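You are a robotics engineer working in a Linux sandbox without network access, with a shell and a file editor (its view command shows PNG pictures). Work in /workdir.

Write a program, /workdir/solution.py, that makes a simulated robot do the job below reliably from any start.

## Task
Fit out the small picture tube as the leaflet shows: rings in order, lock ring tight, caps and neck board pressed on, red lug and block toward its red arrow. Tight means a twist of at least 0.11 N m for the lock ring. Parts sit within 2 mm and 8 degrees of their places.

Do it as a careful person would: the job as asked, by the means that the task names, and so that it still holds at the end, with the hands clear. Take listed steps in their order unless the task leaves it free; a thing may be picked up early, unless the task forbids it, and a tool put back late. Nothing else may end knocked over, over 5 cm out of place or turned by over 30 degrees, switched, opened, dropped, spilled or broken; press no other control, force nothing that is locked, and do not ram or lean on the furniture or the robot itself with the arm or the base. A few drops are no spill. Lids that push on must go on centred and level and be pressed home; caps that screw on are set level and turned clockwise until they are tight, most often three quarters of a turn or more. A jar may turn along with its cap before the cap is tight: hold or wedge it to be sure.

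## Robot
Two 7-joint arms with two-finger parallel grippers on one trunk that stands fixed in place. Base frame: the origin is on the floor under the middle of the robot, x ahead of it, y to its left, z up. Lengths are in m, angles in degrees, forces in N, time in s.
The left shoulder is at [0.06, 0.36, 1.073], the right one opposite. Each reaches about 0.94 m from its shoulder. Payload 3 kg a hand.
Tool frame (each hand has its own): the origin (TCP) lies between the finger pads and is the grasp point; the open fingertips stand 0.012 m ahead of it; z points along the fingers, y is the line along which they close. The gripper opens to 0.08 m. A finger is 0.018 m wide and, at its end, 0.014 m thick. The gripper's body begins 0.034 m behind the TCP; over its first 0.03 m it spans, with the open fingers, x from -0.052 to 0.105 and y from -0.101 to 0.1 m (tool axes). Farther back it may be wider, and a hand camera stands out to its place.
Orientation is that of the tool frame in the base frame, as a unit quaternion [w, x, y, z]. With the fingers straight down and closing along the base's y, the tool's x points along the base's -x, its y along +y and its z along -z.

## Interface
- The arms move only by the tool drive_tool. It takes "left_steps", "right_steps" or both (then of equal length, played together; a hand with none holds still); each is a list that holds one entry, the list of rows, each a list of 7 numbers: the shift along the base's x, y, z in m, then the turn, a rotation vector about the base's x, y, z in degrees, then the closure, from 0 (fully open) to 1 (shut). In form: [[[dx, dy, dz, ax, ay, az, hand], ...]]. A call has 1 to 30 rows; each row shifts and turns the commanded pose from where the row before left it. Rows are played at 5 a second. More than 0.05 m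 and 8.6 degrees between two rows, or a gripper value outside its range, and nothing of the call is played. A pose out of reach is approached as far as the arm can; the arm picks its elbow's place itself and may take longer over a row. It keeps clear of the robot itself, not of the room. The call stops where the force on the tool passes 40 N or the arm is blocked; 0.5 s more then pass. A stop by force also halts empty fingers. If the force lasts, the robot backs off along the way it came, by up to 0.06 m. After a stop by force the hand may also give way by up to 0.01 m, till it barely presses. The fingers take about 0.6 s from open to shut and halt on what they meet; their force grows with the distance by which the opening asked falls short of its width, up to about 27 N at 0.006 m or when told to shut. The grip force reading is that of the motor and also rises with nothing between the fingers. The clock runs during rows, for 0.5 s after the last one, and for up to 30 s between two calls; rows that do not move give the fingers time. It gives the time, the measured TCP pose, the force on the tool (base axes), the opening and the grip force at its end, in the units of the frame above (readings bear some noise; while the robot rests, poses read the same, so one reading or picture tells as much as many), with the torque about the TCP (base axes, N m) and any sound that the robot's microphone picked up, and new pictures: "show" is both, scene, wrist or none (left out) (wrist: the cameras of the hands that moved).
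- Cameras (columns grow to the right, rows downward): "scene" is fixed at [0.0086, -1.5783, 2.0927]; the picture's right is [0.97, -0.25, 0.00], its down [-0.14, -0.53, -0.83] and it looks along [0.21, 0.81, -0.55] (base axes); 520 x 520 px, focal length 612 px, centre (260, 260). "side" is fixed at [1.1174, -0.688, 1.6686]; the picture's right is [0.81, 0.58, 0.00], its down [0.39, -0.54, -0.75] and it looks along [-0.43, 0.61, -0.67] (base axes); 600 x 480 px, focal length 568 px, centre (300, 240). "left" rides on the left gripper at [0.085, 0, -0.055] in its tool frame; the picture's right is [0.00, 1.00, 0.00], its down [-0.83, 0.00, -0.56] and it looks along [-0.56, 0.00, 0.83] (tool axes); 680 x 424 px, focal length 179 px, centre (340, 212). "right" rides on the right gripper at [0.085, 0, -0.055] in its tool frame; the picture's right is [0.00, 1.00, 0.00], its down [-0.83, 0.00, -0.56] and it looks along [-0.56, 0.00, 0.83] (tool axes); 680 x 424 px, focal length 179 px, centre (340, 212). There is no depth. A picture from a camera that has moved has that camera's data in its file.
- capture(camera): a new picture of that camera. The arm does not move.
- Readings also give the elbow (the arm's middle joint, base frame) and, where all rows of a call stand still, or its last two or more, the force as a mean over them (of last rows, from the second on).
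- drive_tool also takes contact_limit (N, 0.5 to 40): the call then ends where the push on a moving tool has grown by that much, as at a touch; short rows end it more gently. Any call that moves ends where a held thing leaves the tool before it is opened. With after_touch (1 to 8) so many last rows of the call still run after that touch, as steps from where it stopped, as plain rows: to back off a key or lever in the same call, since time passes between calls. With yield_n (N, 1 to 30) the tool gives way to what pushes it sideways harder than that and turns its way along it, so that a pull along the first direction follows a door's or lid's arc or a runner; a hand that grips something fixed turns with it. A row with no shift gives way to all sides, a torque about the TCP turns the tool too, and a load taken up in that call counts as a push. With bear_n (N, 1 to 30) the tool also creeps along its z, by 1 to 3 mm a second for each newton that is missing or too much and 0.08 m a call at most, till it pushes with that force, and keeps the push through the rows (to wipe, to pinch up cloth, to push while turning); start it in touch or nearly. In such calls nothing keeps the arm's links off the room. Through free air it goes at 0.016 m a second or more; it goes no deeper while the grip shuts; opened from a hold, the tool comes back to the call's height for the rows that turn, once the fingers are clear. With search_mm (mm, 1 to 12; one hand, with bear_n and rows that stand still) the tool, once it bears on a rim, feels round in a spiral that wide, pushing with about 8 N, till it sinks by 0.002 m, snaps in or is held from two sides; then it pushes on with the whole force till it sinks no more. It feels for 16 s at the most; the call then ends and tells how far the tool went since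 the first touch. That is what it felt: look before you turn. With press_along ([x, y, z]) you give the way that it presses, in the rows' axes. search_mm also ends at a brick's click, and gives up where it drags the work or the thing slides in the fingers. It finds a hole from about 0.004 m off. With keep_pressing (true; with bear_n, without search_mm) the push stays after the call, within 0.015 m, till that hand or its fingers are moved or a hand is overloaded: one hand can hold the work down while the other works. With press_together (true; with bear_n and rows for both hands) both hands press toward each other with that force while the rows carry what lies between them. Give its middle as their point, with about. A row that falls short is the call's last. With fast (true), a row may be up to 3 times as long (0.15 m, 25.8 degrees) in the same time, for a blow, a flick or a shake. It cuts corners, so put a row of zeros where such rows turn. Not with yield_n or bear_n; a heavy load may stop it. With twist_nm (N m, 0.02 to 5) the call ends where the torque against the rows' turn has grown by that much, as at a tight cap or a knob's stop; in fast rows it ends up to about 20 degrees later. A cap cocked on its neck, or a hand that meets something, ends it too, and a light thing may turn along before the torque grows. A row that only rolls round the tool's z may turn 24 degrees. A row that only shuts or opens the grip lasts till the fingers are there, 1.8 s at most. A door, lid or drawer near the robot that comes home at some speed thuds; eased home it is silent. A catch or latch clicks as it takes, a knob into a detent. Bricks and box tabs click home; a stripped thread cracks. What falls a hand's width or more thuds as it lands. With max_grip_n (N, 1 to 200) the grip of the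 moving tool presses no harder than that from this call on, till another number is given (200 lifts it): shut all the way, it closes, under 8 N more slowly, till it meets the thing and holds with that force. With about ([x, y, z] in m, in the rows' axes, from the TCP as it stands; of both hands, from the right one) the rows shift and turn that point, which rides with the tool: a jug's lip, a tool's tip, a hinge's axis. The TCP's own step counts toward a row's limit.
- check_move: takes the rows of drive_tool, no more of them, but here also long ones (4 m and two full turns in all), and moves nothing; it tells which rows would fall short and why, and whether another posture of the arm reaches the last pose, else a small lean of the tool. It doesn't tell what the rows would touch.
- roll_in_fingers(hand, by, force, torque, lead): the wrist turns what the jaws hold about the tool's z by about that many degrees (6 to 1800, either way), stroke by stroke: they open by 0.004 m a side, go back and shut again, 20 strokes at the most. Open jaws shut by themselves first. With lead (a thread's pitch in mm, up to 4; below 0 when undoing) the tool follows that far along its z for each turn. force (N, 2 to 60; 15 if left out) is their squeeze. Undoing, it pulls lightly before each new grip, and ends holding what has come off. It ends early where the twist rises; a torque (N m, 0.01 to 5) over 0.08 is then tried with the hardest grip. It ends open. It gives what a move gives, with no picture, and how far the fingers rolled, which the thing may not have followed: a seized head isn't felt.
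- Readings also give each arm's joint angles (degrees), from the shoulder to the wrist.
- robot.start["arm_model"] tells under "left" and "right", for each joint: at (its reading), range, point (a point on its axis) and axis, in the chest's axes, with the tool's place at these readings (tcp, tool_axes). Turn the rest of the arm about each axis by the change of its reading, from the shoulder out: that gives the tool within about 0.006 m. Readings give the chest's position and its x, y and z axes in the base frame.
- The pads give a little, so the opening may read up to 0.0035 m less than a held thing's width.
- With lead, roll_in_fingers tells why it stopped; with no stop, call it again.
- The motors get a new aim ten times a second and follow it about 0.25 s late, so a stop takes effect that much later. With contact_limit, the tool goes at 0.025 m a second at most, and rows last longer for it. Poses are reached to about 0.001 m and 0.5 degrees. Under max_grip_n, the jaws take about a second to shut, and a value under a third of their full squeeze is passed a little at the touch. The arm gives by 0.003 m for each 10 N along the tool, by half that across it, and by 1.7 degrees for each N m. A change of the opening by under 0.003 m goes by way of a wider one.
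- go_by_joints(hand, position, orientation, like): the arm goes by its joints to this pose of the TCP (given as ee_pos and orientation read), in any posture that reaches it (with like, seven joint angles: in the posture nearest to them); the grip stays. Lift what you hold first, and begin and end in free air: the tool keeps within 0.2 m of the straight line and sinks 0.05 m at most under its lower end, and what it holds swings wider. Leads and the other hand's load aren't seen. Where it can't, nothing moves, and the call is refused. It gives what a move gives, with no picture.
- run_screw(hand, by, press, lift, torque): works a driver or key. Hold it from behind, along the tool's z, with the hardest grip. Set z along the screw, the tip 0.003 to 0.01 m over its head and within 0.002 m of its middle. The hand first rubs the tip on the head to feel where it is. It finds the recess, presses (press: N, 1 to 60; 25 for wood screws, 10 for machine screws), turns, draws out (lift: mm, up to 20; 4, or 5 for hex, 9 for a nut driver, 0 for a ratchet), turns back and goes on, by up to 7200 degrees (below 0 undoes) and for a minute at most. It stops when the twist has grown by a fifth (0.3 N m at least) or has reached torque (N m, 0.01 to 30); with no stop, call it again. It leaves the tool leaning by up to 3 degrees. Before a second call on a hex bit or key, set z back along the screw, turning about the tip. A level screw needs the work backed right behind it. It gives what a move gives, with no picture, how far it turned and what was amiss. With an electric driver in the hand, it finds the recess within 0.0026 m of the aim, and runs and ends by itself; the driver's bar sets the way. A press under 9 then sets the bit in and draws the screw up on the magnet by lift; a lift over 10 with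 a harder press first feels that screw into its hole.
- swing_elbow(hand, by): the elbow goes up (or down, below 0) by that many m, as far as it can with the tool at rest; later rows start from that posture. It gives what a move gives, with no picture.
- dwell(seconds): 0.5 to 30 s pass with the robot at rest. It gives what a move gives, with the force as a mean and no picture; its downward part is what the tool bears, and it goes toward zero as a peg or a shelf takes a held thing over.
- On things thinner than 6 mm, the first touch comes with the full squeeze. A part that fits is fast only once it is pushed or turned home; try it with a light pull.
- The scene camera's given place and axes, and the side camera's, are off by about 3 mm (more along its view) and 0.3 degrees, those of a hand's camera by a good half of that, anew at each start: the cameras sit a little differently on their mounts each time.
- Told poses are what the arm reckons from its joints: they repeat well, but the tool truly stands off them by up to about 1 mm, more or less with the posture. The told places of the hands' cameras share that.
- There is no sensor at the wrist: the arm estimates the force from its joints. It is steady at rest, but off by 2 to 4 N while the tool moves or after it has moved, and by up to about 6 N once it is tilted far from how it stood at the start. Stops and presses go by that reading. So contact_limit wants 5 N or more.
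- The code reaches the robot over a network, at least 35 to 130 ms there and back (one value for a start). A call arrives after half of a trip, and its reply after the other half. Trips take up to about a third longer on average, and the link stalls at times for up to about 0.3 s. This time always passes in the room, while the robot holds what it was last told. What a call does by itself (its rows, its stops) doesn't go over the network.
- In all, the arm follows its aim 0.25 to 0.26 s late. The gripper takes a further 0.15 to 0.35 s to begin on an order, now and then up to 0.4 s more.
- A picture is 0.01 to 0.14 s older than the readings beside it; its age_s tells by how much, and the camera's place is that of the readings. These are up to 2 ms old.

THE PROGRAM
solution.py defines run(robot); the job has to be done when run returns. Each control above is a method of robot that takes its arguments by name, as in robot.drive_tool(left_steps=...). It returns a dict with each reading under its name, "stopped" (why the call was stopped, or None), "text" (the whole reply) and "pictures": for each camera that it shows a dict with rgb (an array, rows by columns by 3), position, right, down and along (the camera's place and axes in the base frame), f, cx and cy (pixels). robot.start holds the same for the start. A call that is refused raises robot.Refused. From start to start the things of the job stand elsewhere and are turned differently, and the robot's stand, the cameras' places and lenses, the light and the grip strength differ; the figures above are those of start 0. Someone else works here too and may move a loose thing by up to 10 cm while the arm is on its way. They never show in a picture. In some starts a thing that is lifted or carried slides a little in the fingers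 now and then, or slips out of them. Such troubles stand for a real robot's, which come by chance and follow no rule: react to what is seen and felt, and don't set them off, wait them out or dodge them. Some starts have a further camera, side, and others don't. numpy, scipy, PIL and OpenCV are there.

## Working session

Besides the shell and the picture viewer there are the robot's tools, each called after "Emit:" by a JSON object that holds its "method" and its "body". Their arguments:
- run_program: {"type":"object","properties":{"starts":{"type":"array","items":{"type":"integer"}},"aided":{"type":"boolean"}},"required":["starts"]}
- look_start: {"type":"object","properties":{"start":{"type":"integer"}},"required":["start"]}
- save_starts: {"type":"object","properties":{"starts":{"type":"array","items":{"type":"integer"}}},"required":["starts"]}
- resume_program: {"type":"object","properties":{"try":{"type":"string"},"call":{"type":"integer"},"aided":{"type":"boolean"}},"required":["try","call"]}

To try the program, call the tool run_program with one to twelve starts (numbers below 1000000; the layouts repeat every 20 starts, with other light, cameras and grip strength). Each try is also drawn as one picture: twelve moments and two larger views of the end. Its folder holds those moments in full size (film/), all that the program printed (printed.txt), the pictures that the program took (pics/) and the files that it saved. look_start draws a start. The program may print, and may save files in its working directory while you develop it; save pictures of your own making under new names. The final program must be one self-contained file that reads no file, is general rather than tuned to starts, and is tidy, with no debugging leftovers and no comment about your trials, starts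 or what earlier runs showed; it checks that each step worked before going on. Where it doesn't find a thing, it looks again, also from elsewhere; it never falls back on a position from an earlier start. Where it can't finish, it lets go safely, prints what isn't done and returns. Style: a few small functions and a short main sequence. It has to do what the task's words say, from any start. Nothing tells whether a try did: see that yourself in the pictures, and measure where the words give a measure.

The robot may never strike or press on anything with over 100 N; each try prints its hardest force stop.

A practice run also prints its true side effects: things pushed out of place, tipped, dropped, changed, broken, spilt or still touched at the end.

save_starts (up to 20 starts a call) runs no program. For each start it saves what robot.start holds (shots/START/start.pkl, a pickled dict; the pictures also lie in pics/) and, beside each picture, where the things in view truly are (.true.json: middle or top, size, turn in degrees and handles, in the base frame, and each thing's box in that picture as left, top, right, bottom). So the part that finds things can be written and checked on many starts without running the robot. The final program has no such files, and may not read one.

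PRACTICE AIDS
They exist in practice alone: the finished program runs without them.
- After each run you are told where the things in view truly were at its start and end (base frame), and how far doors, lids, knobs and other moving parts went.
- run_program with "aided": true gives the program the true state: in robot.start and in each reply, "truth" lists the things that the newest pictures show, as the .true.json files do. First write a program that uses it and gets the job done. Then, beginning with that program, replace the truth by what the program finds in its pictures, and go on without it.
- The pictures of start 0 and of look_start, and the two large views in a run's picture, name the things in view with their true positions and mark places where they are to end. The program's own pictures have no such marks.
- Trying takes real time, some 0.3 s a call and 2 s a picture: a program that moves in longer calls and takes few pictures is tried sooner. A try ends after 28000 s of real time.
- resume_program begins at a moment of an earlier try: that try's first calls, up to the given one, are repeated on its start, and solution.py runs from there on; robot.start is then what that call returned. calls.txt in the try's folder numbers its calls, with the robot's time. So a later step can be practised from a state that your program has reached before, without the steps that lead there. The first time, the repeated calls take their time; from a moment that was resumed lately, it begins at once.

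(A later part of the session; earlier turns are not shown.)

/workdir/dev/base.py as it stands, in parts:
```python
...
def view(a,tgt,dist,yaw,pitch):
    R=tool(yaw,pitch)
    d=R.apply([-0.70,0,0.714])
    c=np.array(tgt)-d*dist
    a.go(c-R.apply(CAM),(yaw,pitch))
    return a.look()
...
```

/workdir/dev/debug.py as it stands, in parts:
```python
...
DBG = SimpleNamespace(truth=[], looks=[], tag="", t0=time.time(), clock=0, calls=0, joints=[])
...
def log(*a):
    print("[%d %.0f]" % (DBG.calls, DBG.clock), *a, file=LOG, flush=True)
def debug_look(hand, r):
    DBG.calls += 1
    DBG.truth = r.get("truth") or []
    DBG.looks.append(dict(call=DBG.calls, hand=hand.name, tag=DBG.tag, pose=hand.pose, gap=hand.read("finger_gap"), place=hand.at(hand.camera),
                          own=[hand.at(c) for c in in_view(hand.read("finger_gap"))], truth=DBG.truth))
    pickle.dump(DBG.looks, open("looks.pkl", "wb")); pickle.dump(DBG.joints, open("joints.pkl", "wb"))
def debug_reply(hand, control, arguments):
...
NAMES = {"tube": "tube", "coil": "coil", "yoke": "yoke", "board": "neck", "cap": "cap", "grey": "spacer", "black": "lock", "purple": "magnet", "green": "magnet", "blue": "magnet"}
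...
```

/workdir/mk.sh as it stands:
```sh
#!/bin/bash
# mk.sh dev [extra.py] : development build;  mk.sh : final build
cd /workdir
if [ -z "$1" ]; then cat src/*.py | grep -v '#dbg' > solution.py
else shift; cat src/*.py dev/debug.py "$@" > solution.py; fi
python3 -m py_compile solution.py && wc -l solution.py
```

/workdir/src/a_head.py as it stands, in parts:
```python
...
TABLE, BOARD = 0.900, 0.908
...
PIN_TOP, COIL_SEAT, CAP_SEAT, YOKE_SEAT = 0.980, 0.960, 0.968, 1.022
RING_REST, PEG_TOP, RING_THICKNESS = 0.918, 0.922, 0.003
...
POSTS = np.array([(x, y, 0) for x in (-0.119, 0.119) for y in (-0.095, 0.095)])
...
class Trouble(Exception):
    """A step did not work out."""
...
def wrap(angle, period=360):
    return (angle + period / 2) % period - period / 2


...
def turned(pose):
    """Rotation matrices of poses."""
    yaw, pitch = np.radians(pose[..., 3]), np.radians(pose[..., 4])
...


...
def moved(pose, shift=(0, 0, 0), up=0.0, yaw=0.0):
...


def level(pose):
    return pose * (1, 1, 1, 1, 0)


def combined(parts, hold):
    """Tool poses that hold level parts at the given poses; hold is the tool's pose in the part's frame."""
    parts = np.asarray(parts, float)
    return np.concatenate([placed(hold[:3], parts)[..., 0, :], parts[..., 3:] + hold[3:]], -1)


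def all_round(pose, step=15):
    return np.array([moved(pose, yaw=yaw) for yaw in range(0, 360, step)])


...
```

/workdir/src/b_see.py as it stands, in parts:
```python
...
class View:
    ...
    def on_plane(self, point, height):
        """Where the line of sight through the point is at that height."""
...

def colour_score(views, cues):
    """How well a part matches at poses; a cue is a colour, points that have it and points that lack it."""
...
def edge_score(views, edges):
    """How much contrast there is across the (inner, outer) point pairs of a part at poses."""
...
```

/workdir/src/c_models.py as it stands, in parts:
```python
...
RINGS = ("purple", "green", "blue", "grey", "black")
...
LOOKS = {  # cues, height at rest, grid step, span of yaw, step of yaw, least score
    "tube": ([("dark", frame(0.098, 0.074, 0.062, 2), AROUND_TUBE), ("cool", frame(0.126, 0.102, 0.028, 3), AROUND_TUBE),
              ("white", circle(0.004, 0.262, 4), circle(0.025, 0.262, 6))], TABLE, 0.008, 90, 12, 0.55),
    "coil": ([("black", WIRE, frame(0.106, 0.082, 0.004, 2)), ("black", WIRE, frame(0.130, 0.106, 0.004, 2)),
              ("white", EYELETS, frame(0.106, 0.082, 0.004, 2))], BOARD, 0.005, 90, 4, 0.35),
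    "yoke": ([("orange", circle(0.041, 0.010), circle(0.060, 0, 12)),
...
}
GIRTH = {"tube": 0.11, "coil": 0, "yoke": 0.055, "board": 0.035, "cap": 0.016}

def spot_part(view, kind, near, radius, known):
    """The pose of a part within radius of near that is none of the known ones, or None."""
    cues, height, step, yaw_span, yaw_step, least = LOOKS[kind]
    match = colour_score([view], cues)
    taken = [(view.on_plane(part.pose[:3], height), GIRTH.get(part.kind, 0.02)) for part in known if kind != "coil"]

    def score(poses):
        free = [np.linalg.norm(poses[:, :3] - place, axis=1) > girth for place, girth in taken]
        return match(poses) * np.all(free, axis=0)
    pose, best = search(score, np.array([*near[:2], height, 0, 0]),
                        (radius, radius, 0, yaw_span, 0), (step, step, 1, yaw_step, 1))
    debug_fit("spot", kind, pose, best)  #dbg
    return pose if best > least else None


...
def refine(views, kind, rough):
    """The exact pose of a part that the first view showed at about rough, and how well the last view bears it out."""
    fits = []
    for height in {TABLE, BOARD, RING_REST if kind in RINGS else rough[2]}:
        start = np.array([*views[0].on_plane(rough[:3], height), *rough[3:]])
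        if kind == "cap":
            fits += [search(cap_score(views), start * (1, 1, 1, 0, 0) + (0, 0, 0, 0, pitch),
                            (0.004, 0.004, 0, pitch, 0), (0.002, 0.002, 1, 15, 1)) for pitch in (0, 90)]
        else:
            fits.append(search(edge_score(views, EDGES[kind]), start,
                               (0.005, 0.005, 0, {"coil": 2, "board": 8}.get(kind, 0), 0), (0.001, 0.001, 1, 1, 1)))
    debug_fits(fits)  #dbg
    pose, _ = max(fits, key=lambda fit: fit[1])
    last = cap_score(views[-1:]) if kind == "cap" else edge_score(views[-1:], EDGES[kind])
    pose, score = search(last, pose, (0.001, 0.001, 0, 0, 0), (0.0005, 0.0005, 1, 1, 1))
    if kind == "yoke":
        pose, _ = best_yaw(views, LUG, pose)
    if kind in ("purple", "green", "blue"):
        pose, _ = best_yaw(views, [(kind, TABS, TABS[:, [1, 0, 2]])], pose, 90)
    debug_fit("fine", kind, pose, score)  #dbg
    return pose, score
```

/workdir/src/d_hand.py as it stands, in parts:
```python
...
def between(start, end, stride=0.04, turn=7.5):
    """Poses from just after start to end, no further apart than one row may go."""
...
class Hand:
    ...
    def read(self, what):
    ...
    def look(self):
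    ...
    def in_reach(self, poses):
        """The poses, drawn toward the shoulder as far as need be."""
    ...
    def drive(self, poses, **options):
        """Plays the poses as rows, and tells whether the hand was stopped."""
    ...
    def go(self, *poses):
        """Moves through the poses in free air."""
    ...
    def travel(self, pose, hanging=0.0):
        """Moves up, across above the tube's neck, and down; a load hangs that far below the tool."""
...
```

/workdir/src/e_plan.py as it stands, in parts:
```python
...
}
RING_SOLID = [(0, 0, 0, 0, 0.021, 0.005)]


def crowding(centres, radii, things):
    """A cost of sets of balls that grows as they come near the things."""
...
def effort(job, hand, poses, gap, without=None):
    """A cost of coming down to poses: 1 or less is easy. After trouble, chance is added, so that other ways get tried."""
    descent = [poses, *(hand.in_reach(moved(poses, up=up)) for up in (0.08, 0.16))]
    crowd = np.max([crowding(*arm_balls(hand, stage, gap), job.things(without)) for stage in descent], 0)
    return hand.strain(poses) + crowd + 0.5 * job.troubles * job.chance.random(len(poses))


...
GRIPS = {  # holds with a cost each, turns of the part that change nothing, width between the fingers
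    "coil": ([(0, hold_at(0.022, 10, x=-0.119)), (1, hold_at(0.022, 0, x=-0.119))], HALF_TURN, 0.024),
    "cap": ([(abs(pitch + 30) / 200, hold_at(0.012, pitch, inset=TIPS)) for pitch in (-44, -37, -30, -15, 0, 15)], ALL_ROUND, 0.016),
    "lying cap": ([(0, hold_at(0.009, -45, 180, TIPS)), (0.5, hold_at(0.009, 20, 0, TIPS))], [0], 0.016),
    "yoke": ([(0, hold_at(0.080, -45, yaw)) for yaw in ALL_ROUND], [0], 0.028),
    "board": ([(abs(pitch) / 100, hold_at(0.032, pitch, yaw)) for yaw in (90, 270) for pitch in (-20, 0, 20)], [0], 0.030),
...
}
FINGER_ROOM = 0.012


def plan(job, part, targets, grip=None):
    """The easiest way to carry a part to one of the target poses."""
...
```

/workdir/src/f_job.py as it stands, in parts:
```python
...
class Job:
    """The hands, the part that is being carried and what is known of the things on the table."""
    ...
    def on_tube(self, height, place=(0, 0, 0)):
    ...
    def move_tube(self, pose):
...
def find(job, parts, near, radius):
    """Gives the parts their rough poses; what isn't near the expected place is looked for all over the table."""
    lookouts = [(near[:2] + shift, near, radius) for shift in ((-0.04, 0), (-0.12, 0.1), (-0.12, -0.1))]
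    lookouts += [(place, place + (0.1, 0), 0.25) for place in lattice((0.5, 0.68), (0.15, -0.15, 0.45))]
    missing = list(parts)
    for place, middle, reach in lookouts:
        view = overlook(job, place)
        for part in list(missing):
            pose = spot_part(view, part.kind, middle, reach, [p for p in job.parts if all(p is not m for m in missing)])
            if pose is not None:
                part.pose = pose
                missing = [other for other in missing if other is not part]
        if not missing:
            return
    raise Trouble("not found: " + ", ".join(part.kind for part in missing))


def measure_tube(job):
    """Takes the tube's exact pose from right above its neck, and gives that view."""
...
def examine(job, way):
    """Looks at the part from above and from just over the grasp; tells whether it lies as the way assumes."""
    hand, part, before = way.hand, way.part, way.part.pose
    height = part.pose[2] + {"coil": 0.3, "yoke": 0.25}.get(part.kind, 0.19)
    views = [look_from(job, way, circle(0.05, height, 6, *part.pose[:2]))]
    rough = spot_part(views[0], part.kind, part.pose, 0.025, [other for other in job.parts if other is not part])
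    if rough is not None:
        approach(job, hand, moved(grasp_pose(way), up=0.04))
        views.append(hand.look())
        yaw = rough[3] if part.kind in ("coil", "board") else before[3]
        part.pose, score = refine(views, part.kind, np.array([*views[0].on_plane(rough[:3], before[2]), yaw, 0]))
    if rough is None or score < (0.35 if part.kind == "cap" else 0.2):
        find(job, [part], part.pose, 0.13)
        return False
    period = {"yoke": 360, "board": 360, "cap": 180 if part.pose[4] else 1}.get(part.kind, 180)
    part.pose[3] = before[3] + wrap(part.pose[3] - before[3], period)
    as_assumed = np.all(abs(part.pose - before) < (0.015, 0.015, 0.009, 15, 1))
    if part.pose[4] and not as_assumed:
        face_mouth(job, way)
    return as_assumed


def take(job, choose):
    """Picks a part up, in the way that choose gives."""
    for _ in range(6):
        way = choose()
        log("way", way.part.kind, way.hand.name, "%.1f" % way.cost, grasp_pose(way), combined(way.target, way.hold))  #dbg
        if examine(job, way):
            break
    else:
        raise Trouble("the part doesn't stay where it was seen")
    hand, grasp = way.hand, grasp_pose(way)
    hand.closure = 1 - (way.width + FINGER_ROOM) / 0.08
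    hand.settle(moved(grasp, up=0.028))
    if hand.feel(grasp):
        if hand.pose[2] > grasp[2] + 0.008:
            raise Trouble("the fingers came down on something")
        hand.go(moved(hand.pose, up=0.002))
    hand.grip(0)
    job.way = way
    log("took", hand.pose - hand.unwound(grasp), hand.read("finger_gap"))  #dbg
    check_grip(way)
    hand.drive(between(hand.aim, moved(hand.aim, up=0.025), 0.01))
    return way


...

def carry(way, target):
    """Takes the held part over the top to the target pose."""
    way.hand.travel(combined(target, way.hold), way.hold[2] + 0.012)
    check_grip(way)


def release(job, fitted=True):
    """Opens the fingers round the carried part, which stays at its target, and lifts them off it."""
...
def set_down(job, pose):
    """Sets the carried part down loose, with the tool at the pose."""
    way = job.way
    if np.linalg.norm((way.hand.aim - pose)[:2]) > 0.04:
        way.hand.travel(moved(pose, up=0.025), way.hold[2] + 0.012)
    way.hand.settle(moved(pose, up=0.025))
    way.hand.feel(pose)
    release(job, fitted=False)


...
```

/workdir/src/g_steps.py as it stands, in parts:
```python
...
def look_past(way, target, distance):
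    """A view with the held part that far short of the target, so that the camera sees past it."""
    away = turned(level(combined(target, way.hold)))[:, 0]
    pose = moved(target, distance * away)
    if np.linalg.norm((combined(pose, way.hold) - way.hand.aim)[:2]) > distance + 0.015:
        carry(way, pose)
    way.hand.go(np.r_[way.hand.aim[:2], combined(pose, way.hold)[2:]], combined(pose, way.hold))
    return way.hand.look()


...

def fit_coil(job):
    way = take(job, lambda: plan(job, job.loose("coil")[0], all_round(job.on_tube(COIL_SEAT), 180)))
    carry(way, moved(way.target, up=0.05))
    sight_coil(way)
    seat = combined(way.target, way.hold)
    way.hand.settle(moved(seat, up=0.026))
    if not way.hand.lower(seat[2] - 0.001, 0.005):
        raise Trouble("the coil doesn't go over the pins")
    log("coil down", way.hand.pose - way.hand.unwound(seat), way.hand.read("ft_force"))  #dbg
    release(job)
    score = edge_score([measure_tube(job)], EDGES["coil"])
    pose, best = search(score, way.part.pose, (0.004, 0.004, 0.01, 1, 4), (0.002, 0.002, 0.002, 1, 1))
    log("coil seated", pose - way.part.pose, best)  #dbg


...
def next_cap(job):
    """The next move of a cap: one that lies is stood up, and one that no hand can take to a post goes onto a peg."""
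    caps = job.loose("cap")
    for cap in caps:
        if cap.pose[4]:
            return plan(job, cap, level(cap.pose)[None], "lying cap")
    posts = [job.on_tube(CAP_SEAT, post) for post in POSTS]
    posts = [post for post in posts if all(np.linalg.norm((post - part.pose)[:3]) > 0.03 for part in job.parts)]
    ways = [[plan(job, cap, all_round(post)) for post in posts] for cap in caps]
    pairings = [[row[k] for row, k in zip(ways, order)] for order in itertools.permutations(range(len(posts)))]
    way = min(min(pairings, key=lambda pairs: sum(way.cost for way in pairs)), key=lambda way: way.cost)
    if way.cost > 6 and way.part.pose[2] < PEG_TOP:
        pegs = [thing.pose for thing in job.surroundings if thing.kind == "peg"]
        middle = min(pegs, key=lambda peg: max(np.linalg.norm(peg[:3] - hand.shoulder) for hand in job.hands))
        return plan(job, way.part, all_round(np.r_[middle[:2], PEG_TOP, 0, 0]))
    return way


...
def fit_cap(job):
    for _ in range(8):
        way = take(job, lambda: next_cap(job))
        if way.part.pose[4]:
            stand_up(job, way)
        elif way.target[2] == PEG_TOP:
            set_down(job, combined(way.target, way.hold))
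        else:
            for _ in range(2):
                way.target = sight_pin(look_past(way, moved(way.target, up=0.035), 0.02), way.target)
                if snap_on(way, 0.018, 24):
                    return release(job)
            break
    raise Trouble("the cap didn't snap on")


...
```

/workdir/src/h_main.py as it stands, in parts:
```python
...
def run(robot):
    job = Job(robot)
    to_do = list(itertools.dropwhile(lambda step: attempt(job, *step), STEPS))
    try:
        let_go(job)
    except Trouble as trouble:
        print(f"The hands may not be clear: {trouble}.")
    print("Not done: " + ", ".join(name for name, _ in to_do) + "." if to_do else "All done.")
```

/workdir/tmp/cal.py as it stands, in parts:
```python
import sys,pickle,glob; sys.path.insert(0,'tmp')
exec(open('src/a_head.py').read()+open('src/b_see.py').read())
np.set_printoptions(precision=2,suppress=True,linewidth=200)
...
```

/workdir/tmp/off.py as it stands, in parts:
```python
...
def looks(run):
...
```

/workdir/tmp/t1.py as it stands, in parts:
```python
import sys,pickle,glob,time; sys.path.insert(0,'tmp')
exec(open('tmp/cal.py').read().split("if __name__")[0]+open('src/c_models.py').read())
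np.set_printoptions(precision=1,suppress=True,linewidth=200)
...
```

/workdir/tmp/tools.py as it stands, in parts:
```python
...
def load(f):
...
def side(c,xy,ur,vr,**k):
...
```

```bash
cd /workdir; cat > tmp/v1.py <<'E'
exec(open('/workdir/tmp/off.py').read())
L=looks('runs/019_start2')
for l in L:
    if l['call'] in (278,295,300,393,402,417,422,430): print(l['call'],[(t['name'][:6],t['centre'],t['tilt']) for t in l['truth'] if ('spacer' in t['name'] or 'lock' in t['name'] or 'blue' in t['name']) and t['centre'][2]<1])
for j in pickle.load(open('runs/019_start2/joints.pkl','rb')):
    if 402<=j[0]<=410: print(j[:3])
E
python3 tmp/v1.py; sed -n '402,410p' runs/019_start2/calls.txt; ls runs/019_start2/film
```

```text
278 [('spacer', [0.462, -0.221, 0.919], 0), ('spacer', [0.598, -0.153, 0.919], 0), ('lock r', [0.598, -0.221, 0.923], 0)]
295 [('spacer', [0.453, -0.233, 0.92], 29), ('spacer', [0.598, -0.153, 0.919], 0), ('lock r', [0.598, -0.221, 0.923], 0)]
300 [('spacer', [0.453, -0.233, 0.92], 29), ('spacer', [0.598, -0.153, 0.919], 0), ('lock r', [0.598, -0.221, 0.923], 0)]
393 [('spacer', [0.454, -0.233, 0.92], 29), ('lock r', [0.598, -0.221, 0.923], 0)]
402 [('spacer', [0.454, -0.233, 0.92], 29), ('lock r', [0.598, -0.221, 0.923], 0)]
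417 [('spacer', [0.403, -0.438, 0.901], 180), ('lock r', [0.605, -0.218, 0.923], 0)]
422 [('spacer', [0.403, -0.438, 0.901], 180), ('lock r', [0.605, -0.218, 0.923], 0)]
430 [('spacer', [0.403, -0.438, 0.901], 180), ('lock r', [0.605, -0.218, 0.923], 0)]
(403, 'right', array([  0.457 ,  -0.2304,   0.9561,  45.286 , -39.9857]))
(404, 'right', array([  0.4574,  -0.2318,   0.9553,  45.286 , -39.9857]))
(405, 'right', array([  0.4574,  -0.2316,   0.9554,  45.286 , -39.9857]))
(406, 'right', array([  0.457 ,  -0.2311,   0.9268,  45.286 , -39.9857]))
(407, 'right', array([  0.4567,  -0.2314,   0.9276,  45.1847, -39.9911]))
(408, 'left', array([   0.3595,    0.5105,    1.2544, -120.1556,    0.37  ]))
(409, 'right', array([  0.4568,  -0.2313,   0.9276,  45.2121, -39.8503]))
(410, 'right', array([  0.4565,  -0.2308,   1.201 ,  45.3022, -39.6362]))
402 586.5 s capture
403 587.8 s drive_tool
404 588.6 s drive_tool
405 589.4 s drive_tool
406 591.1 s drive_tool
407 592.5 s drive_tool
408 593.7 s drive_tool
409 595.5 s drive_tool
410 597.4 s drive_tool
00_0s.png
01_41s.png
02_77s.png
03_114s.png
04_173s.png
05_238s.png
06_341s.png
07_470s.png
08_647s.png
09_759s.png
10_887s.png
11_1008s.png
```

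```bash
cd /workdir; python3 - <<'E'
def sub(f,a,b):
    s=open('src/'+f).read(); assert a in s,(f,a); open('src/'+f,'w').write(s.replace(a,b))
sub('a_head.py','''def combined(parts, hold):''','''def backed(poses, distance, up=0.0):
    """Poses shifted along their yaw, which takes a tool away from its camera's side."""
    return moved(poses, up=up) + distance * turned(level(poses))[..., 0] @ np.eye(3, 5)


def combined(parts, hold):''')
sub('a_head.py','''np.array([moved(pose, yaw=yaw) for yaw in range(0, 360, step)])''','''np.array([moved(pose, yaw=yaw) for yaw in np.arange(0, 360, step)])''')
sub('e_plan.py','''    descent = [poses, *(hand.in_reach(moved(poses, up=up)) for up in (0.08, 0.16))]''',
'''    descent = [poses, backed(poses, PEEK, 0.035), *(hand.in_reach(moved(poses, up=up)) for up in (0.08, 0.16))]''')
sub('e_plan.py','''RING_SOLID = [(0, 0, 0, 0, 0.021, 0.005)]''','''RING_SOLID = [(0, 0, 0, 0, 0.021, 0.005)]
PEEK, FINGER_ROOM, MOST_EFFORT = 0.012, 0.012, 12''')
sub('e_plan.py','''}
FINGER_ROOM = 0.012
''','''}
''')
sub('e_plan.py','(-44, -37, -30, -15, 0, 15)','(-44, -37, -30, -15, 0, 15, 26)')
sub('c_models.py','''GIRTH = {"tube": 0.11, "coil": 0, "yoke": 0.055, "board": 0.035, "cap": 0.016}''','''GIRTH = {"tube": 0.11, "coil": 0, "yoke": 0.055, "board": 0.035, "cap": 0.022}''')
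sub('c_models.py','''    cues, height, step, yaw_span, yaw_step, least = LOOKS[kind]
    match = colour_score([view], cues)
    taken = [(view.on_plane(part.pose[:3], height), GIRTH.get(part.kind, 0.02)) for part in known if kind != "coil"]
''','''    cues, height, step, yaw_span, yaw_step, least = LOOKS[kind]
    match, height = colour_score([view], cues), near[2] if len(near) > 2 else height
    taken = [(view.on_plane(part.pose[:3], height), GIRTH.get(part.kind, 0.02)) for part in known
             if kind != "coil" and (kind in RINGS or part.kind not in RINGS)]
''')
sub('f_job.py','''    lookouts = [(near[:2] + shift, near, radius)''','''    lookouts = [(near[:2] + shift, near[:2], radius)''')
sub('f_job.py','''        part.pose, score = refine(views, part.kind, np.array([*views[0].on_plane(rough[:3], before[2]), yaw, 0]))''',
'''        part.pose, score = refine(views, part.kind, np.array([*rough[:3], yaw, 0]))''')
sub('f_job.py','''        if examine(job, way):
            break
''','''        if way.cost > MOST_EFFORT:
            find(job, [way.part], way.part.pose, 0.13)
            raise Trouble("no hand gets at the part safely")
        if examine(job, way):
            break
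''')
sub('g_steps.py','''    away = turned(level(combined(target, way.hold)))[:, 0]
    pose = moved(target, distance * away)
    if np.linalg.norm((combined(pose, way.hold) - way.hand.aim)[:2]) > distance + 0.015:
        carry(way, pose)
    way.hand.go(np.r_[way.hand.aim[:2], combined(pose, way.hold)[2:]], combined(pose, way.hold))
    return way.hand.look()
''','''    hand, pose = way.hand, backed(combined(target, way.hold), distance)
    if np.linalg.norm((pose - hand.aim)[:2]) > distance + 0.015:
        carry(way, pose)
    hand.go(np.r_[hand.aim[:2], pose[2:]], pose)
    return hand.look()
''')
sub('f_job.py','''def carry(way, target):
    """Takes the held part over the top to the target pose."""
    way.hand.travel(combined(target, way.hold), way.hold[2] + 0.012)
''','''def carry(way, pose):
    """Takes the held part over the top, till the tool is at the pose."""
    way.hand.travel(pose, way.hold[2] + 0.012)
''')
sub('f_job.py','''        way.hand.travel(moved(pose, up=0.025), way.hold[2] + 0.012)
''','''        carry(way, moved(pose, up=0.025))
''')
sub('g_steps.py','''    carry(way, moved(way.target, up=0.05))
''','''    carry(way, moved(combined(way.target, way.hold), up=0.05))
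''')
sub('g_steps.py','''def fit_coil(job):''','''def hardest_post(job):
    return max(min(effort(job, hand, combined(all_round(job.on_tube(CAP_SEAT, post), 7.5), hold), 0.028).min()
                   for hand in job.hands for _, hold in GRIPS["cap"][0]) for post in POSTS)


def draw_nearer(job, way):
    """Slides the tube a little toward the robot, by the seated coil's handle, if that brings a far post within reach."""
    way.part.pose, way.part.fitted = way.target, True
    there, shift, before = job.tube.pose, -0.035 * turned(way.target)[:, 0], hardest_post(job)
    if before < 3 or shift[0] > -0.025:
        return
    job.move_tube(moved(there, shift))
    loose = np.array([part.pose[:3] for part in job.parts if not part.fitted and part is not job.tube])
    log("nearer", before, hardest_post(job), crowding(loose, 0.01, [job.tube]))  #dbg
    if hardest_post(job) + crowding(loose, 0.01, [job.tube]) < before - 2:
        way.target = way.part.pose
        way.hand.drive(between(way.hand.aim, moved(way.hand.aim, shift), 0.004))
    else:
        job.move_tube(there)


def fit_coil(job):''')
sub('g_steps.py','''    release(job)
    score = edge_score([measure_tube(job)]''','''    draw_nearer(job, way)
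    release(job)
    score = edge_score([measure_tube(job)]''')
sub('g_steps.py','''    ways = [[plan(job, cap, all_round(post)) for post''','''    ways = [[plan(job, cap, all_round(post, 7.5)) for post''')
sub('g_steps.py','''moved(way.target, up=0.035), 0.02)''','''moved(way.target, up=0.035), PEEK)''')
sub('h_main.py','''    job = Job(robot)
''','''    job = Job(robot)
    DBG.job = job  #dbg
''')
s=open('dev/debug.py').read()
s=s.replace('''    pickle.dump(DBG.looks''','''    way = DBG.job.way
    ts = [t for t in DBG.truth if way and way.hand is hand and NAMES[way.part.kind] in t["name"]]
    if ts:
        t = min(ts, key=lambda t: np.linalg.norm(hand.pose[:3] - t["centre"]))
        pose = hand.pose * (1, 1, 1, 1, 0) - (0, 0, 0, way.hold[3], 0)
        log("held", ((t["centre"] - pose[:3]) @ turned(pose) + way.hold[:3]) * 1000, "tilt", t["tilt"], "yaw %.0f" % wrap(t["yaw"] - pose[3], 180), hand.read("finger_gap"))
    pickle.dump(DBG.looks''')
open('dev/debug.py','w').write(s)
E
python3 tmp/p2.py "(0,1,7,16)"; ./mk.sh dev
```

```text
0 [0.77 0.1  9.  ] coil L1.3 p10 | R0.2 p-30 | R0.3 p-30 | L0.4 p-30 | R1.2 p-44peg | R20.6 p-44 | yoke L0.8 p-45 | rings rrrrlrrrr 1.0 | tight L8.3 p45 body 149 sweep 70 stop 251 p60 swing 0 | board L2.7 p20 31s 4.8
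1 [0.78 0.22 3.  ] coil L1.3 p10 | L0.5 p-37 | R0.6 p-44 | R0.7 p-44 | L5.8 p-37 | yoke L0.8 p-45 | rings lllllllll 1.1 | tight L8.6 p45 body 143 sweep 60 stop 245 p60 swing 0 | board L2.9 p20 28s 4.4
7 [  0.69   0.25 174.  ] coil L1.3 p10 | R0.3 p-37 | L0.3 p-30 | L0.4 p-30 | L1.9 p26 | yoke L0.8 p-45 | rings lllllllll 0.8 | tight L7.9 p45 body 124 sweep 70 stop 266 p50 swing 150 | board L0.1 p0 28s 4.4
16 [  0.77   0.13 -83.  ] coil L1.3 p10 | R0.4 p-44 | R0.9 p-44 | R3.5 p-44 | R0.5 p-30peg | L0.6 p-15 | yoke L0.8 p-45 | rings lrlrlrrrr 1.6 | tight L8.6 p45 body 167 sweep 90 stop 269 p60 swing 250 | board L0.3 p20 30s 4.6
1212 solution.py
```

```bash
cd /workdir; python3 - <<'E'
def sub(f,a,b):
    s=open('src/'+f).read(); assert a in s,(f,a); open('src/'+f,'w').write(s.replace(a,b))
sub('c_models.py','''{TABLE, BOARD, RING_REST if kind in RINGS else rough[2]}''','''{TABLE, BOARD, RING_REST if kind in RINGS else PEG_TOP if kind == "cap" else BOARD}''')
E
./mk.sh dev
```

```text
1212 solution.py
```

Emit:
{"method": "run_program", "body": {"starts": [0,1,3,7,10,16], "aided": true}}

```text
start 0: the program ran to its end; ended at 1164 s after 710 calls; force stops 0; side effects: none; picture: runs/020_start0/film.png
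truly, at the start (base frame, m): small picture tube middle [0.768, 0.097, 1.031], turned 9.0 degrees; degaussing coil middle [0.721, 0.412, 0.92], turned -90.0 degrees; small yoke middle [0.72, 0.454, 0.955], turned -90.0 degrees; magnet ring middle [0.745, -0.197, 0.919], turned -7.0 degrees; magnet ring middle [0.811, -0.127, 0.919], turned 2.0 degrees; spacer ring middle [0.679, -0.267, 0.919], turned -88.0 degrees; magnet ring middle [0.675, -0.131, 0.919], turned -7.0 degrees; magnet ring middle [0.747, -0.265, 0.919], turned 2.0 degrees; spacer ring middle [0.813, -0.195, 0.919], turned -88.0 degrees; magnet ring middle [0.743, -0.129, 0.919], turned -7.0 degrees; magnet ring middle [0.677, -0.199, 0.919], turned 2.0 degrees; push-on cap middle [0.632, -0.428, 0.908], turned 24.0 degrees; push-on cap middle [0.617, -0.088, 0.908], turned 73.0 degrees; push-on cap middle [0.598, -0.307, 0.908], turned 35.0 degrees; push-on cap middle [0.607, -0.388, 0.908], turned 90.0 degrees; lock ring middle [0.815, -0.263, 0.923], turned -88.0 degrees
truly, at the end (base frame, m): small picture tube middle [0.742, 0.092, 1.031], turned 8.0 degrees; degaussing coil middle [0.741, 0.092, 0.972], turned 8.0 degrees; small yoke middle [0.743, 0.087, 1.069], turned 8.0 degrees; magnet ring middle [0.742, 0.092, 1.081], turned 53.0 degrees; magnet ring middle [0.742, 0.091, 1.084], turned 38.0 degrees; spacer ring middle [0.743, 0.092, 1.096], turned -30.0 degrees; magnet ring middle [0.743, 0.092, 1.09], turned -131.0 degrees; magnet ring middle [0.743, 0.092, 1.093], turned 33.0 degrees; spacer ring middle [0.742, 0.091, 1.087], turned -95.0 degrees; magnet ring middle [0.742, 0.091, 1.102], turned -2.0 degrees; magnet ring middle [0.742, 0.091, 1.099], turned 0.0 degrees;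 push-on cap middle [0.612, 0.17, 0.977], turned 54.0 degrees; push-on cap middle [0.847, 0.202, 0.977], turned 67.0 degrees; push-on cap middle [0.637, -0.018, 0.977], turned 89.0 degrees; push-on cap middle [0.873, 0.014, 0.977], turned 159.0 degrees; lock ring middle [0.742, 0.092, 1.109], turned -92.0 degrees
Trouble with a grey ring: the ring doesn't go onto the sleeve.
All done.

start 1: the program ran to its end; ended at 1417 s after 891 calls; force stops 0; side effects: none; picture: runs/020_start1/film.png
truly, at the start (base frame, m): small picture tube middle [0.778, 0.219, 1.031], turned 3.0 degrees; degaussing coil middle [0.729, 0.566, 0.92], turned -92.0 degrees; small yoke middle [0.729, 0.608, 0.955], turned -92.0 degrees; magnet ring middle [0.751, -0.041, 0.919], turned -11.0 degrees; magnet ring middle [0.822, 0.025, 0.919], turned -2.0 degrees; spacer ring middle [0.681, -0.106, 0.919], turned -92.0 degrees; magnet ring middle [0.686, 0.029, 0.919], turned -11.0 degrees; magnet ring middle [0.749, -0.109, 0.919], turned -2.0 degrees; spacer ring middle [0.819, -0.043, 0.919], turned -92.0 degrees; magnet ring middle [0.754, 0.027, 0.919], turned -11.0 degrees; magnet ring middle [0.683, -0.038, 0.919], turned -2.0 degrees; push-on cap middle [0.598, -0.021, 0.908], turned -30.0 degrees; push-on cap middle [0.748, -0.284, 0.908], turned 98.0 degrees; push-on cap middle [0.625, -0.159, 0.908], turned 99.0 degrees; push-on cap middle [0.83, -0.271, 0.908], turned 120.0 degrees; lock ring middle [0.817, -0.111, 0.923], turned -92.0 degrees
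truly, at the end (base frame, m): small picture tube middle [0.751, 0.218, 1.031], turned 3.0 degrees; degaussing coil middle [0.75, 0.218, 0.972], turned -177.0 degrees; small yoke middle [0.751, 0.213, 1.069], turned 2.0 degrees; magnet ring middle [0.751, 0.218, 1.081], turned -28.0 degrees; magnet ring middle [0.751, 0.218, 1.084], turned -16.0 degrees; spacer ring middle [0.751, 0.218, 1.087], turned -117.0 degrees; magnet ring middle [0.751, 0.218, 1.09], turned -43.0 degrees; magnet ring middle [0.751, 0.218, 1.093], turned 15.0 degrees; spacer ring middle [0.751, 0.218, 1.096], turned -92.0 degrees; magnet ring middle [0.751, 0.218, 1.102], turned -34.0 degrees; magnet ring middle [0.751, 0.218, 1.099], turned 22.0 degrees; push-on cap middle [0.865, 0.319, 0.977], turned -13.0 degrees; push-on cap middle [0.627, 0.307, 0.977], turned -162.0 degrees; push-on cap middle [0.874, 0.129, 0.977], turned -59.0 degrees; push-on cap middle [0.637, 0.117, 0.977], turned -129.0 degrees; lock ring middle [0.751, 0.218, 1.109], turned -94.0 degrees
Trouble with tightening the lock ring: the lock ring doesn't get tight.
All done.

start 3: the program ran to its end; ended at 1085 s after 711 calls; force stops 0; side effects: none; picture: runs/020_start3/film.png
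truly, at the start (base frame, m): small picture tube middle [0.674, 0.282, 1.031], turned -92.0 degrees; degaussing coil middle [0.672, 0.608, 0.92], turned -87.0 degrees; small yoke middle [0.669, 0.649, 0.955], turned -87.0 degrees; magnet ring middle [0.697, 0.004, 0.919], turned -8.0 degrees; magnet ring middle [0.764, 0.073, 0.919], turned 1.0 degrees; spacer ring middle [0.631, -0.065, 0.919], turned -89.0 degrees; magnet ring middle [0.628, 0.071, 0.919], turned -8.0 degrees; magnet ring middle [0.699, -0.064, 0.919], turned 1.0 degrees; spacer ring middle [0.765, 0.005, 0.919], turned -89.0 degrees; magnet ring middle [0.696, 0.072, 0.919], turned -8.0 degrees; magnet ring middle [0.629, 0.003, 0.919], turned 1.0 degrees; push-on cap middle [0.616, -0.224, 0.908], turned 66.0 degrees; push-on cap middle [0.53, 0.231, 0.908], turned 166.0 degrees; push-on cap middle [0.549, -0.05, 0.908], turned 20.0 degrees; push-on cap middle [0.693, -0.205, 0.908], turned -84.0 degrees; lock ring middle [0.767, -0.063, 0.923], turned -89.0 degrees
truly, at the end (base frame, m): small picture tube middle [0.671, 0.283, 1.031], turned -91.0 degrees; degaussing coil middle [0.671, 0.283, 0.972], turned -91.0 degrees; small yoke middle [0.666, 0.283, 1.069], turned -93.0 degrees; magnet ring middle [0.671, 0.283, 1.081], turned -37.0 degrees; magnet ring middle [0.671, 0.283, 1.084], turned -28.0 degrees; spacer ring middle [0.671, 0.283, 1.087], turned -93.0 degrees; magnet ring middle [0.671, 0.283, 1.09], turned -31.0 degrees; magnet ring middle [0.671, 0.282, 1.093], turned -13.0 degrees; spacer ring middle [0.671, 0.282, 1.096], turned -114.0 degrees; magnet ring middle [0.672, 0.283, 1.102], turned -14.0 degrees; magnet ring middle [0.671, 0.283, 1.099], turned 39.0 degrees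; push-on cap middle [0.578, 0.403, 0.977], turned 118.0 degrees; push-on cap middle [0.768, 0.4, 0.977], turned 45.0 degrees; push-on cap middle [0.764, 0.162, 0.977], turned 77.0 degrees; push-on cap middle [0.574, 0.165, 0.977], turned 12.0 degrees; lock ring middle [0.671, 0.283, 1.109], turned -73.0 degrees
All done.

start 7: the program ran to its end; ended at 759 s after 442 calls; force stops 0; side effects: none; picture: runs/020_start7/film.png
truly, at the start (base frame, m): small picture tube middle [0.687, 0.253, 1.031], turned 174.0 degrees; degaussing coil middle [0.624, 0.632, 0.92], turned -96.0 degrees; small yoke middle [0.627, 0.673, 0.955], turned -96.0 degrees; magnet ring middle [0.63, -0.003, 0.919], turned -9.0 degrees; magnet ring middle [0.698, 0.065, 0.919], turned 0.0 degrees; spacer ring middle [0.562, -0.071, 0.919], turned -90.0 degrees; magnet ring middle [0.562, 0.065, 0.919], turned -9.0 degrees; magnet ring middle [0.63, -0.071, 0.919], turned 0.0 degrees; spacer ring middle [0.698, -0.003, 0.919], turned -90.0 degrees; magnet ring middle [0.63, 0.065, 0.919], turned -9.0 degrees; magnet ring middle [0.562, -0.003, 0.919], turned 0.0 degrees; push-on cap middle [0.502, -0.149, 0.908], turned -153.0 degrees; push-on cap middle [0.754, -0.013, 0.908], turned -93.0 degrees; push-on cap middle [0.665, -0.182, 0.908], turned -54.0 degrees; push-on cap middle [0.753, -0.177, 0.908], turned 45.0 degrees; lock ring middle [0.698, -0.071, 0.923], turned -90.0 degrees
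truly, at the end (base frame, m): small picture tube middle [0.687, 0.253, 1.031], turned 174.0 degrees; degaussing coil middle [0.687, 0.252, 0.972], turned 174.0 degrees; small yoke middle [0.627, 0.673, 0.955], turned -96.0 degrees; magnet ring middle [0.63, -0.003, 0.919], turned -9.0 degrees; magnet ring middle [0.698, 0.065, 0.919], turned 0.0 degrees; spacer ring middle [0.562, -0.071, 0.919], turned -90.0 degrees; magnet ring middle [0.562, 0.065, 0.919], turned -9.0 degrees; magnet ring middle [0.63, -0.071, 0.919], turned 0.0 degrees; spacer ring middle [0.698, -0.003, 0.919], turned -90.0 degrees; magnet ring middle [0.63, 0.065, 0.919], turned -9.0 degrees; magnet ring middle [0.562, -0.003, 0.919], turned 0.0 degrees; push-on cap middle [0.502, -0.149, 0.908], turned -153.0 degrees; push-on cap middle [0.754, -0.013, 0.908], turned -93.0 degrees; push-on cap middle [0.796, 0.146, 0.977], turned 96.0 degrees; push-on cap middle [0.733, -0.23, 0.908], turned 163.0 degrees; lock ring middle [0.698, -0.071, 0.923], turned -90.0 degrees
Trouble with a cap: no hand gets at the part safely.
Trouble with a cap: it slipped out of the fingers.
Trouble with a cap: no hand gets at the part safely.
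Trouble with a cap: no hand gets at the part safely.
Trouble with a cap: no hand gets at the part safely.
Trouble with a cap: no hand gets at the part safely.
Trouble with a cap: no hand gets at the part safely.
Trouble with a cap: no hand gets at the part safely.
Not done: a cap, a cap, a cap, the yoke, a purple ring, a purple ring, a grey ring, a green ring, a green ring, a grey ring, a blue ring, a blue ring, the lock ring, tightening the lock ring, turning the lug to the arrow, the neck board.

start 10: the program ran to its end; ended at 1109 s after 719 calls; force stops 0; side effects: none; picture: runs/020_start10/film.png
truly, at the start (base frame, m): small picture tube middle [0.554, 0.215, 1.031], turned -93.0 degrees; degaussing coil middle [0.522, 0.542, 0.92], turned -83.0 degrees; small yoke middle [0.516, 0.584, 0.955], turned -83.0 degrees; magnet ring middle [0.541, -0.056, 0.919], turned -13.0 degrees; magnet ring middle [0.613, 0.008, 0.919], turned -4.0 degrees; spacer ring middle [0.469, -0.119, 0.919], turned -94.0 degrees; magnet ring middle [0.478, 0.017, 0.919], turned -13.0 degrees; magnet ring middle [0.536, -0.124, 0.919], turned -4.0 degrees; spacer ring middle [0.609, -0.06, 0.919], turned -94.0 degrees; magnet ring middle [0.546, 0.012, 0.919], turned -13.0 degrees; magnet ring middle [0.473, -0.051, 0.919], turned -4.0 degrees; push-on cap middle [0.512, -0.284, 0.908], turned 176.0 degrees; push-on cap middle [0.63, -0.191, 0.916], turned -93.0 degrees; push-on cap middle [0.396, -0.047, 0.908], turned 11.0 degrees; push-on cap middle [0.61, -0.288, 0.908], turned -119.0 degrees; lock ring middle [0.604, -0.128, 0.923], turned -94.0 degrees
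truly, at the end (base frame, m): small picture tube middle [0.554, 0.215, 1.031], turned -93.0 degrees; degaussing coil middle [0.555, 0.215, 0.972], turned -93.0 degrees; small yoke middle [0.549, 0.215, 1.069], turned -93.0 degrees; magnet ring middle [0.554, 0.215, 1.084], turned 48.0 degrees; magnet ring middle [0.554, 0.215, 1.081], turned -17.0 degrees; spacer ring middle [0.554, 0.215, 1.087], turned -95.0 degrees; magnet ring middle [0.554, 0.215, 1.09], turned -23.0 degrees; magnet ring middle [0.554, 0.215, 1.093], turned 46.0 degrees; spacer ring middle [0.554, 0.215, 1.096], turned -112.0 degrees; magnet ring middle [0.554, 0.215, 1.102], turned -19.0 degrees; magnet ring middle [0.554, 0.215, 1.099], turned 50.0 degrees; push-on cap middle [0.655, 0.329, 0.977], turned 149.0 degrees; push-on cap middle [0.643, 0.091, 0.977], turned 53.0 degrees; push-on cap middle [0.465, 0.339, 0.977], turned 172.0 degrees; push-on cap middle [0.453, 0.101, 0.977], turned 29.0 degrees; lock ring middle [0.554, 0.215, 1.109], turned -68.0 degrees
All done.

start 16: the program ran to its end; ended at 475 s after 295 calls; force stops 0; side effects: none; picture: runs/020_start16/film.png
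truly, at the start (base frame, m): small picture tube middle [0.766, 0.13, 1.031], turned -83.0 degrees; degaussing coil middle [0.731, 0.473, 0.92], turned -90.0 degrees; small yoke middle [0.73, 0.515, 0.955], turned -90.0 degrees; magnet ring middle [0.73, -0.153, 0.919], turned -9.0 degrees; magnet ring middle [0.798, -0.085, 0.919], turned 0.0 degrees; spacer ring middle [0.662, -0.221, 0.919], turned -90.0 degrees; magnet ring middle [0.662, -0.085, 0.919], turned -9.0 degrees; magnet ring middle [0.73, -0.221, 0.919], turned 0.0 degrees; spacer ring middle [0.798, -0.153, 0.919], turned -90.0 degrees; magnet ring middle [0.73, -0.085, 0.919], turned -9.0 degrees; magnet ring middle [0.662, -0.153, 0.919], turned 0.0 degrees; push-on cap middle [0.815, -0.383, 0.908], turned -29.0 degrees; push-on cap middle [0.762, -0.365, 0.908], turned 163.0 degrees; push-on cap middle [0.706, -0.374, 0.908], turned -60.0 degrees; push-on cap middle [0.733, -0.331, 0.908], turned -15.0 degrees; lock ring middle [0.798, -0.221, 0.923], turned -90.0 degrees
truly, at the end (base frame, m): small picture tube middle [0.766, 0.127, 1.031], turned -82.0 degrees; degaussing coil middle [0.766, 0.127, 0.972], turned -82.0 degrees; small yoke middle [0.73, 0.515, 0.955], turned -90.0 degrees; magnet ring middle [0.73, -0.153, 0.919], turned -9.0 degrees; magnet ring middle [0.798, -0.085, 0.919], turned 0.0 degrees; spacer ring middle [0.662, -0.221, 0.919], turned -90.0 degrees; magnet ring middle [0.662, -0.085, 0.919], turned -9.0 degrees; magnet ring middle [0.73, -0.221, 0.919], turned 0.0 degrees; spacer ring middle [0.798, -0.153, 0.919], turned -90.0 degrees; magnet ring middle [0.73, -0.085, 0.919], turned -9.0 degrees; magnet ring middle [0.662, -0.153, 0.919], turned 0.0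 degrees; push-on cap middle [0.656, 0.232, 0.977], turned 21.0 degrees; push-on cap middle [0.688, -0.004, 0.977], turned -115.0 degrees; push-on cap middle [0.877, 0.022, 0.977], turned 75.0 degrees; push-on cap middle [0.733, -0.331, 0.908], turned -15.0 degrees; lock ring middle [0.798, -0.221, 0.923], turned -90.0 degrees
Trouble with a cap: no hand gets at the part safely.
Trouble with a cap: no hand gets at the part safely.
Trouble with a cap: no hand gets at the part safely.
Trouble with a cap: no hand gets at the part safely.
Trouble with a cap: no hand gets at the part safely.
Not done: a cap, the yoke, a purple ring, a purple ring, a grey ring, a green ring, a green ring, a grey ring, a blue ring, a blue ring, the lock ring, tightening the lock ring, turning the lug to the arrow, the neck board.
```

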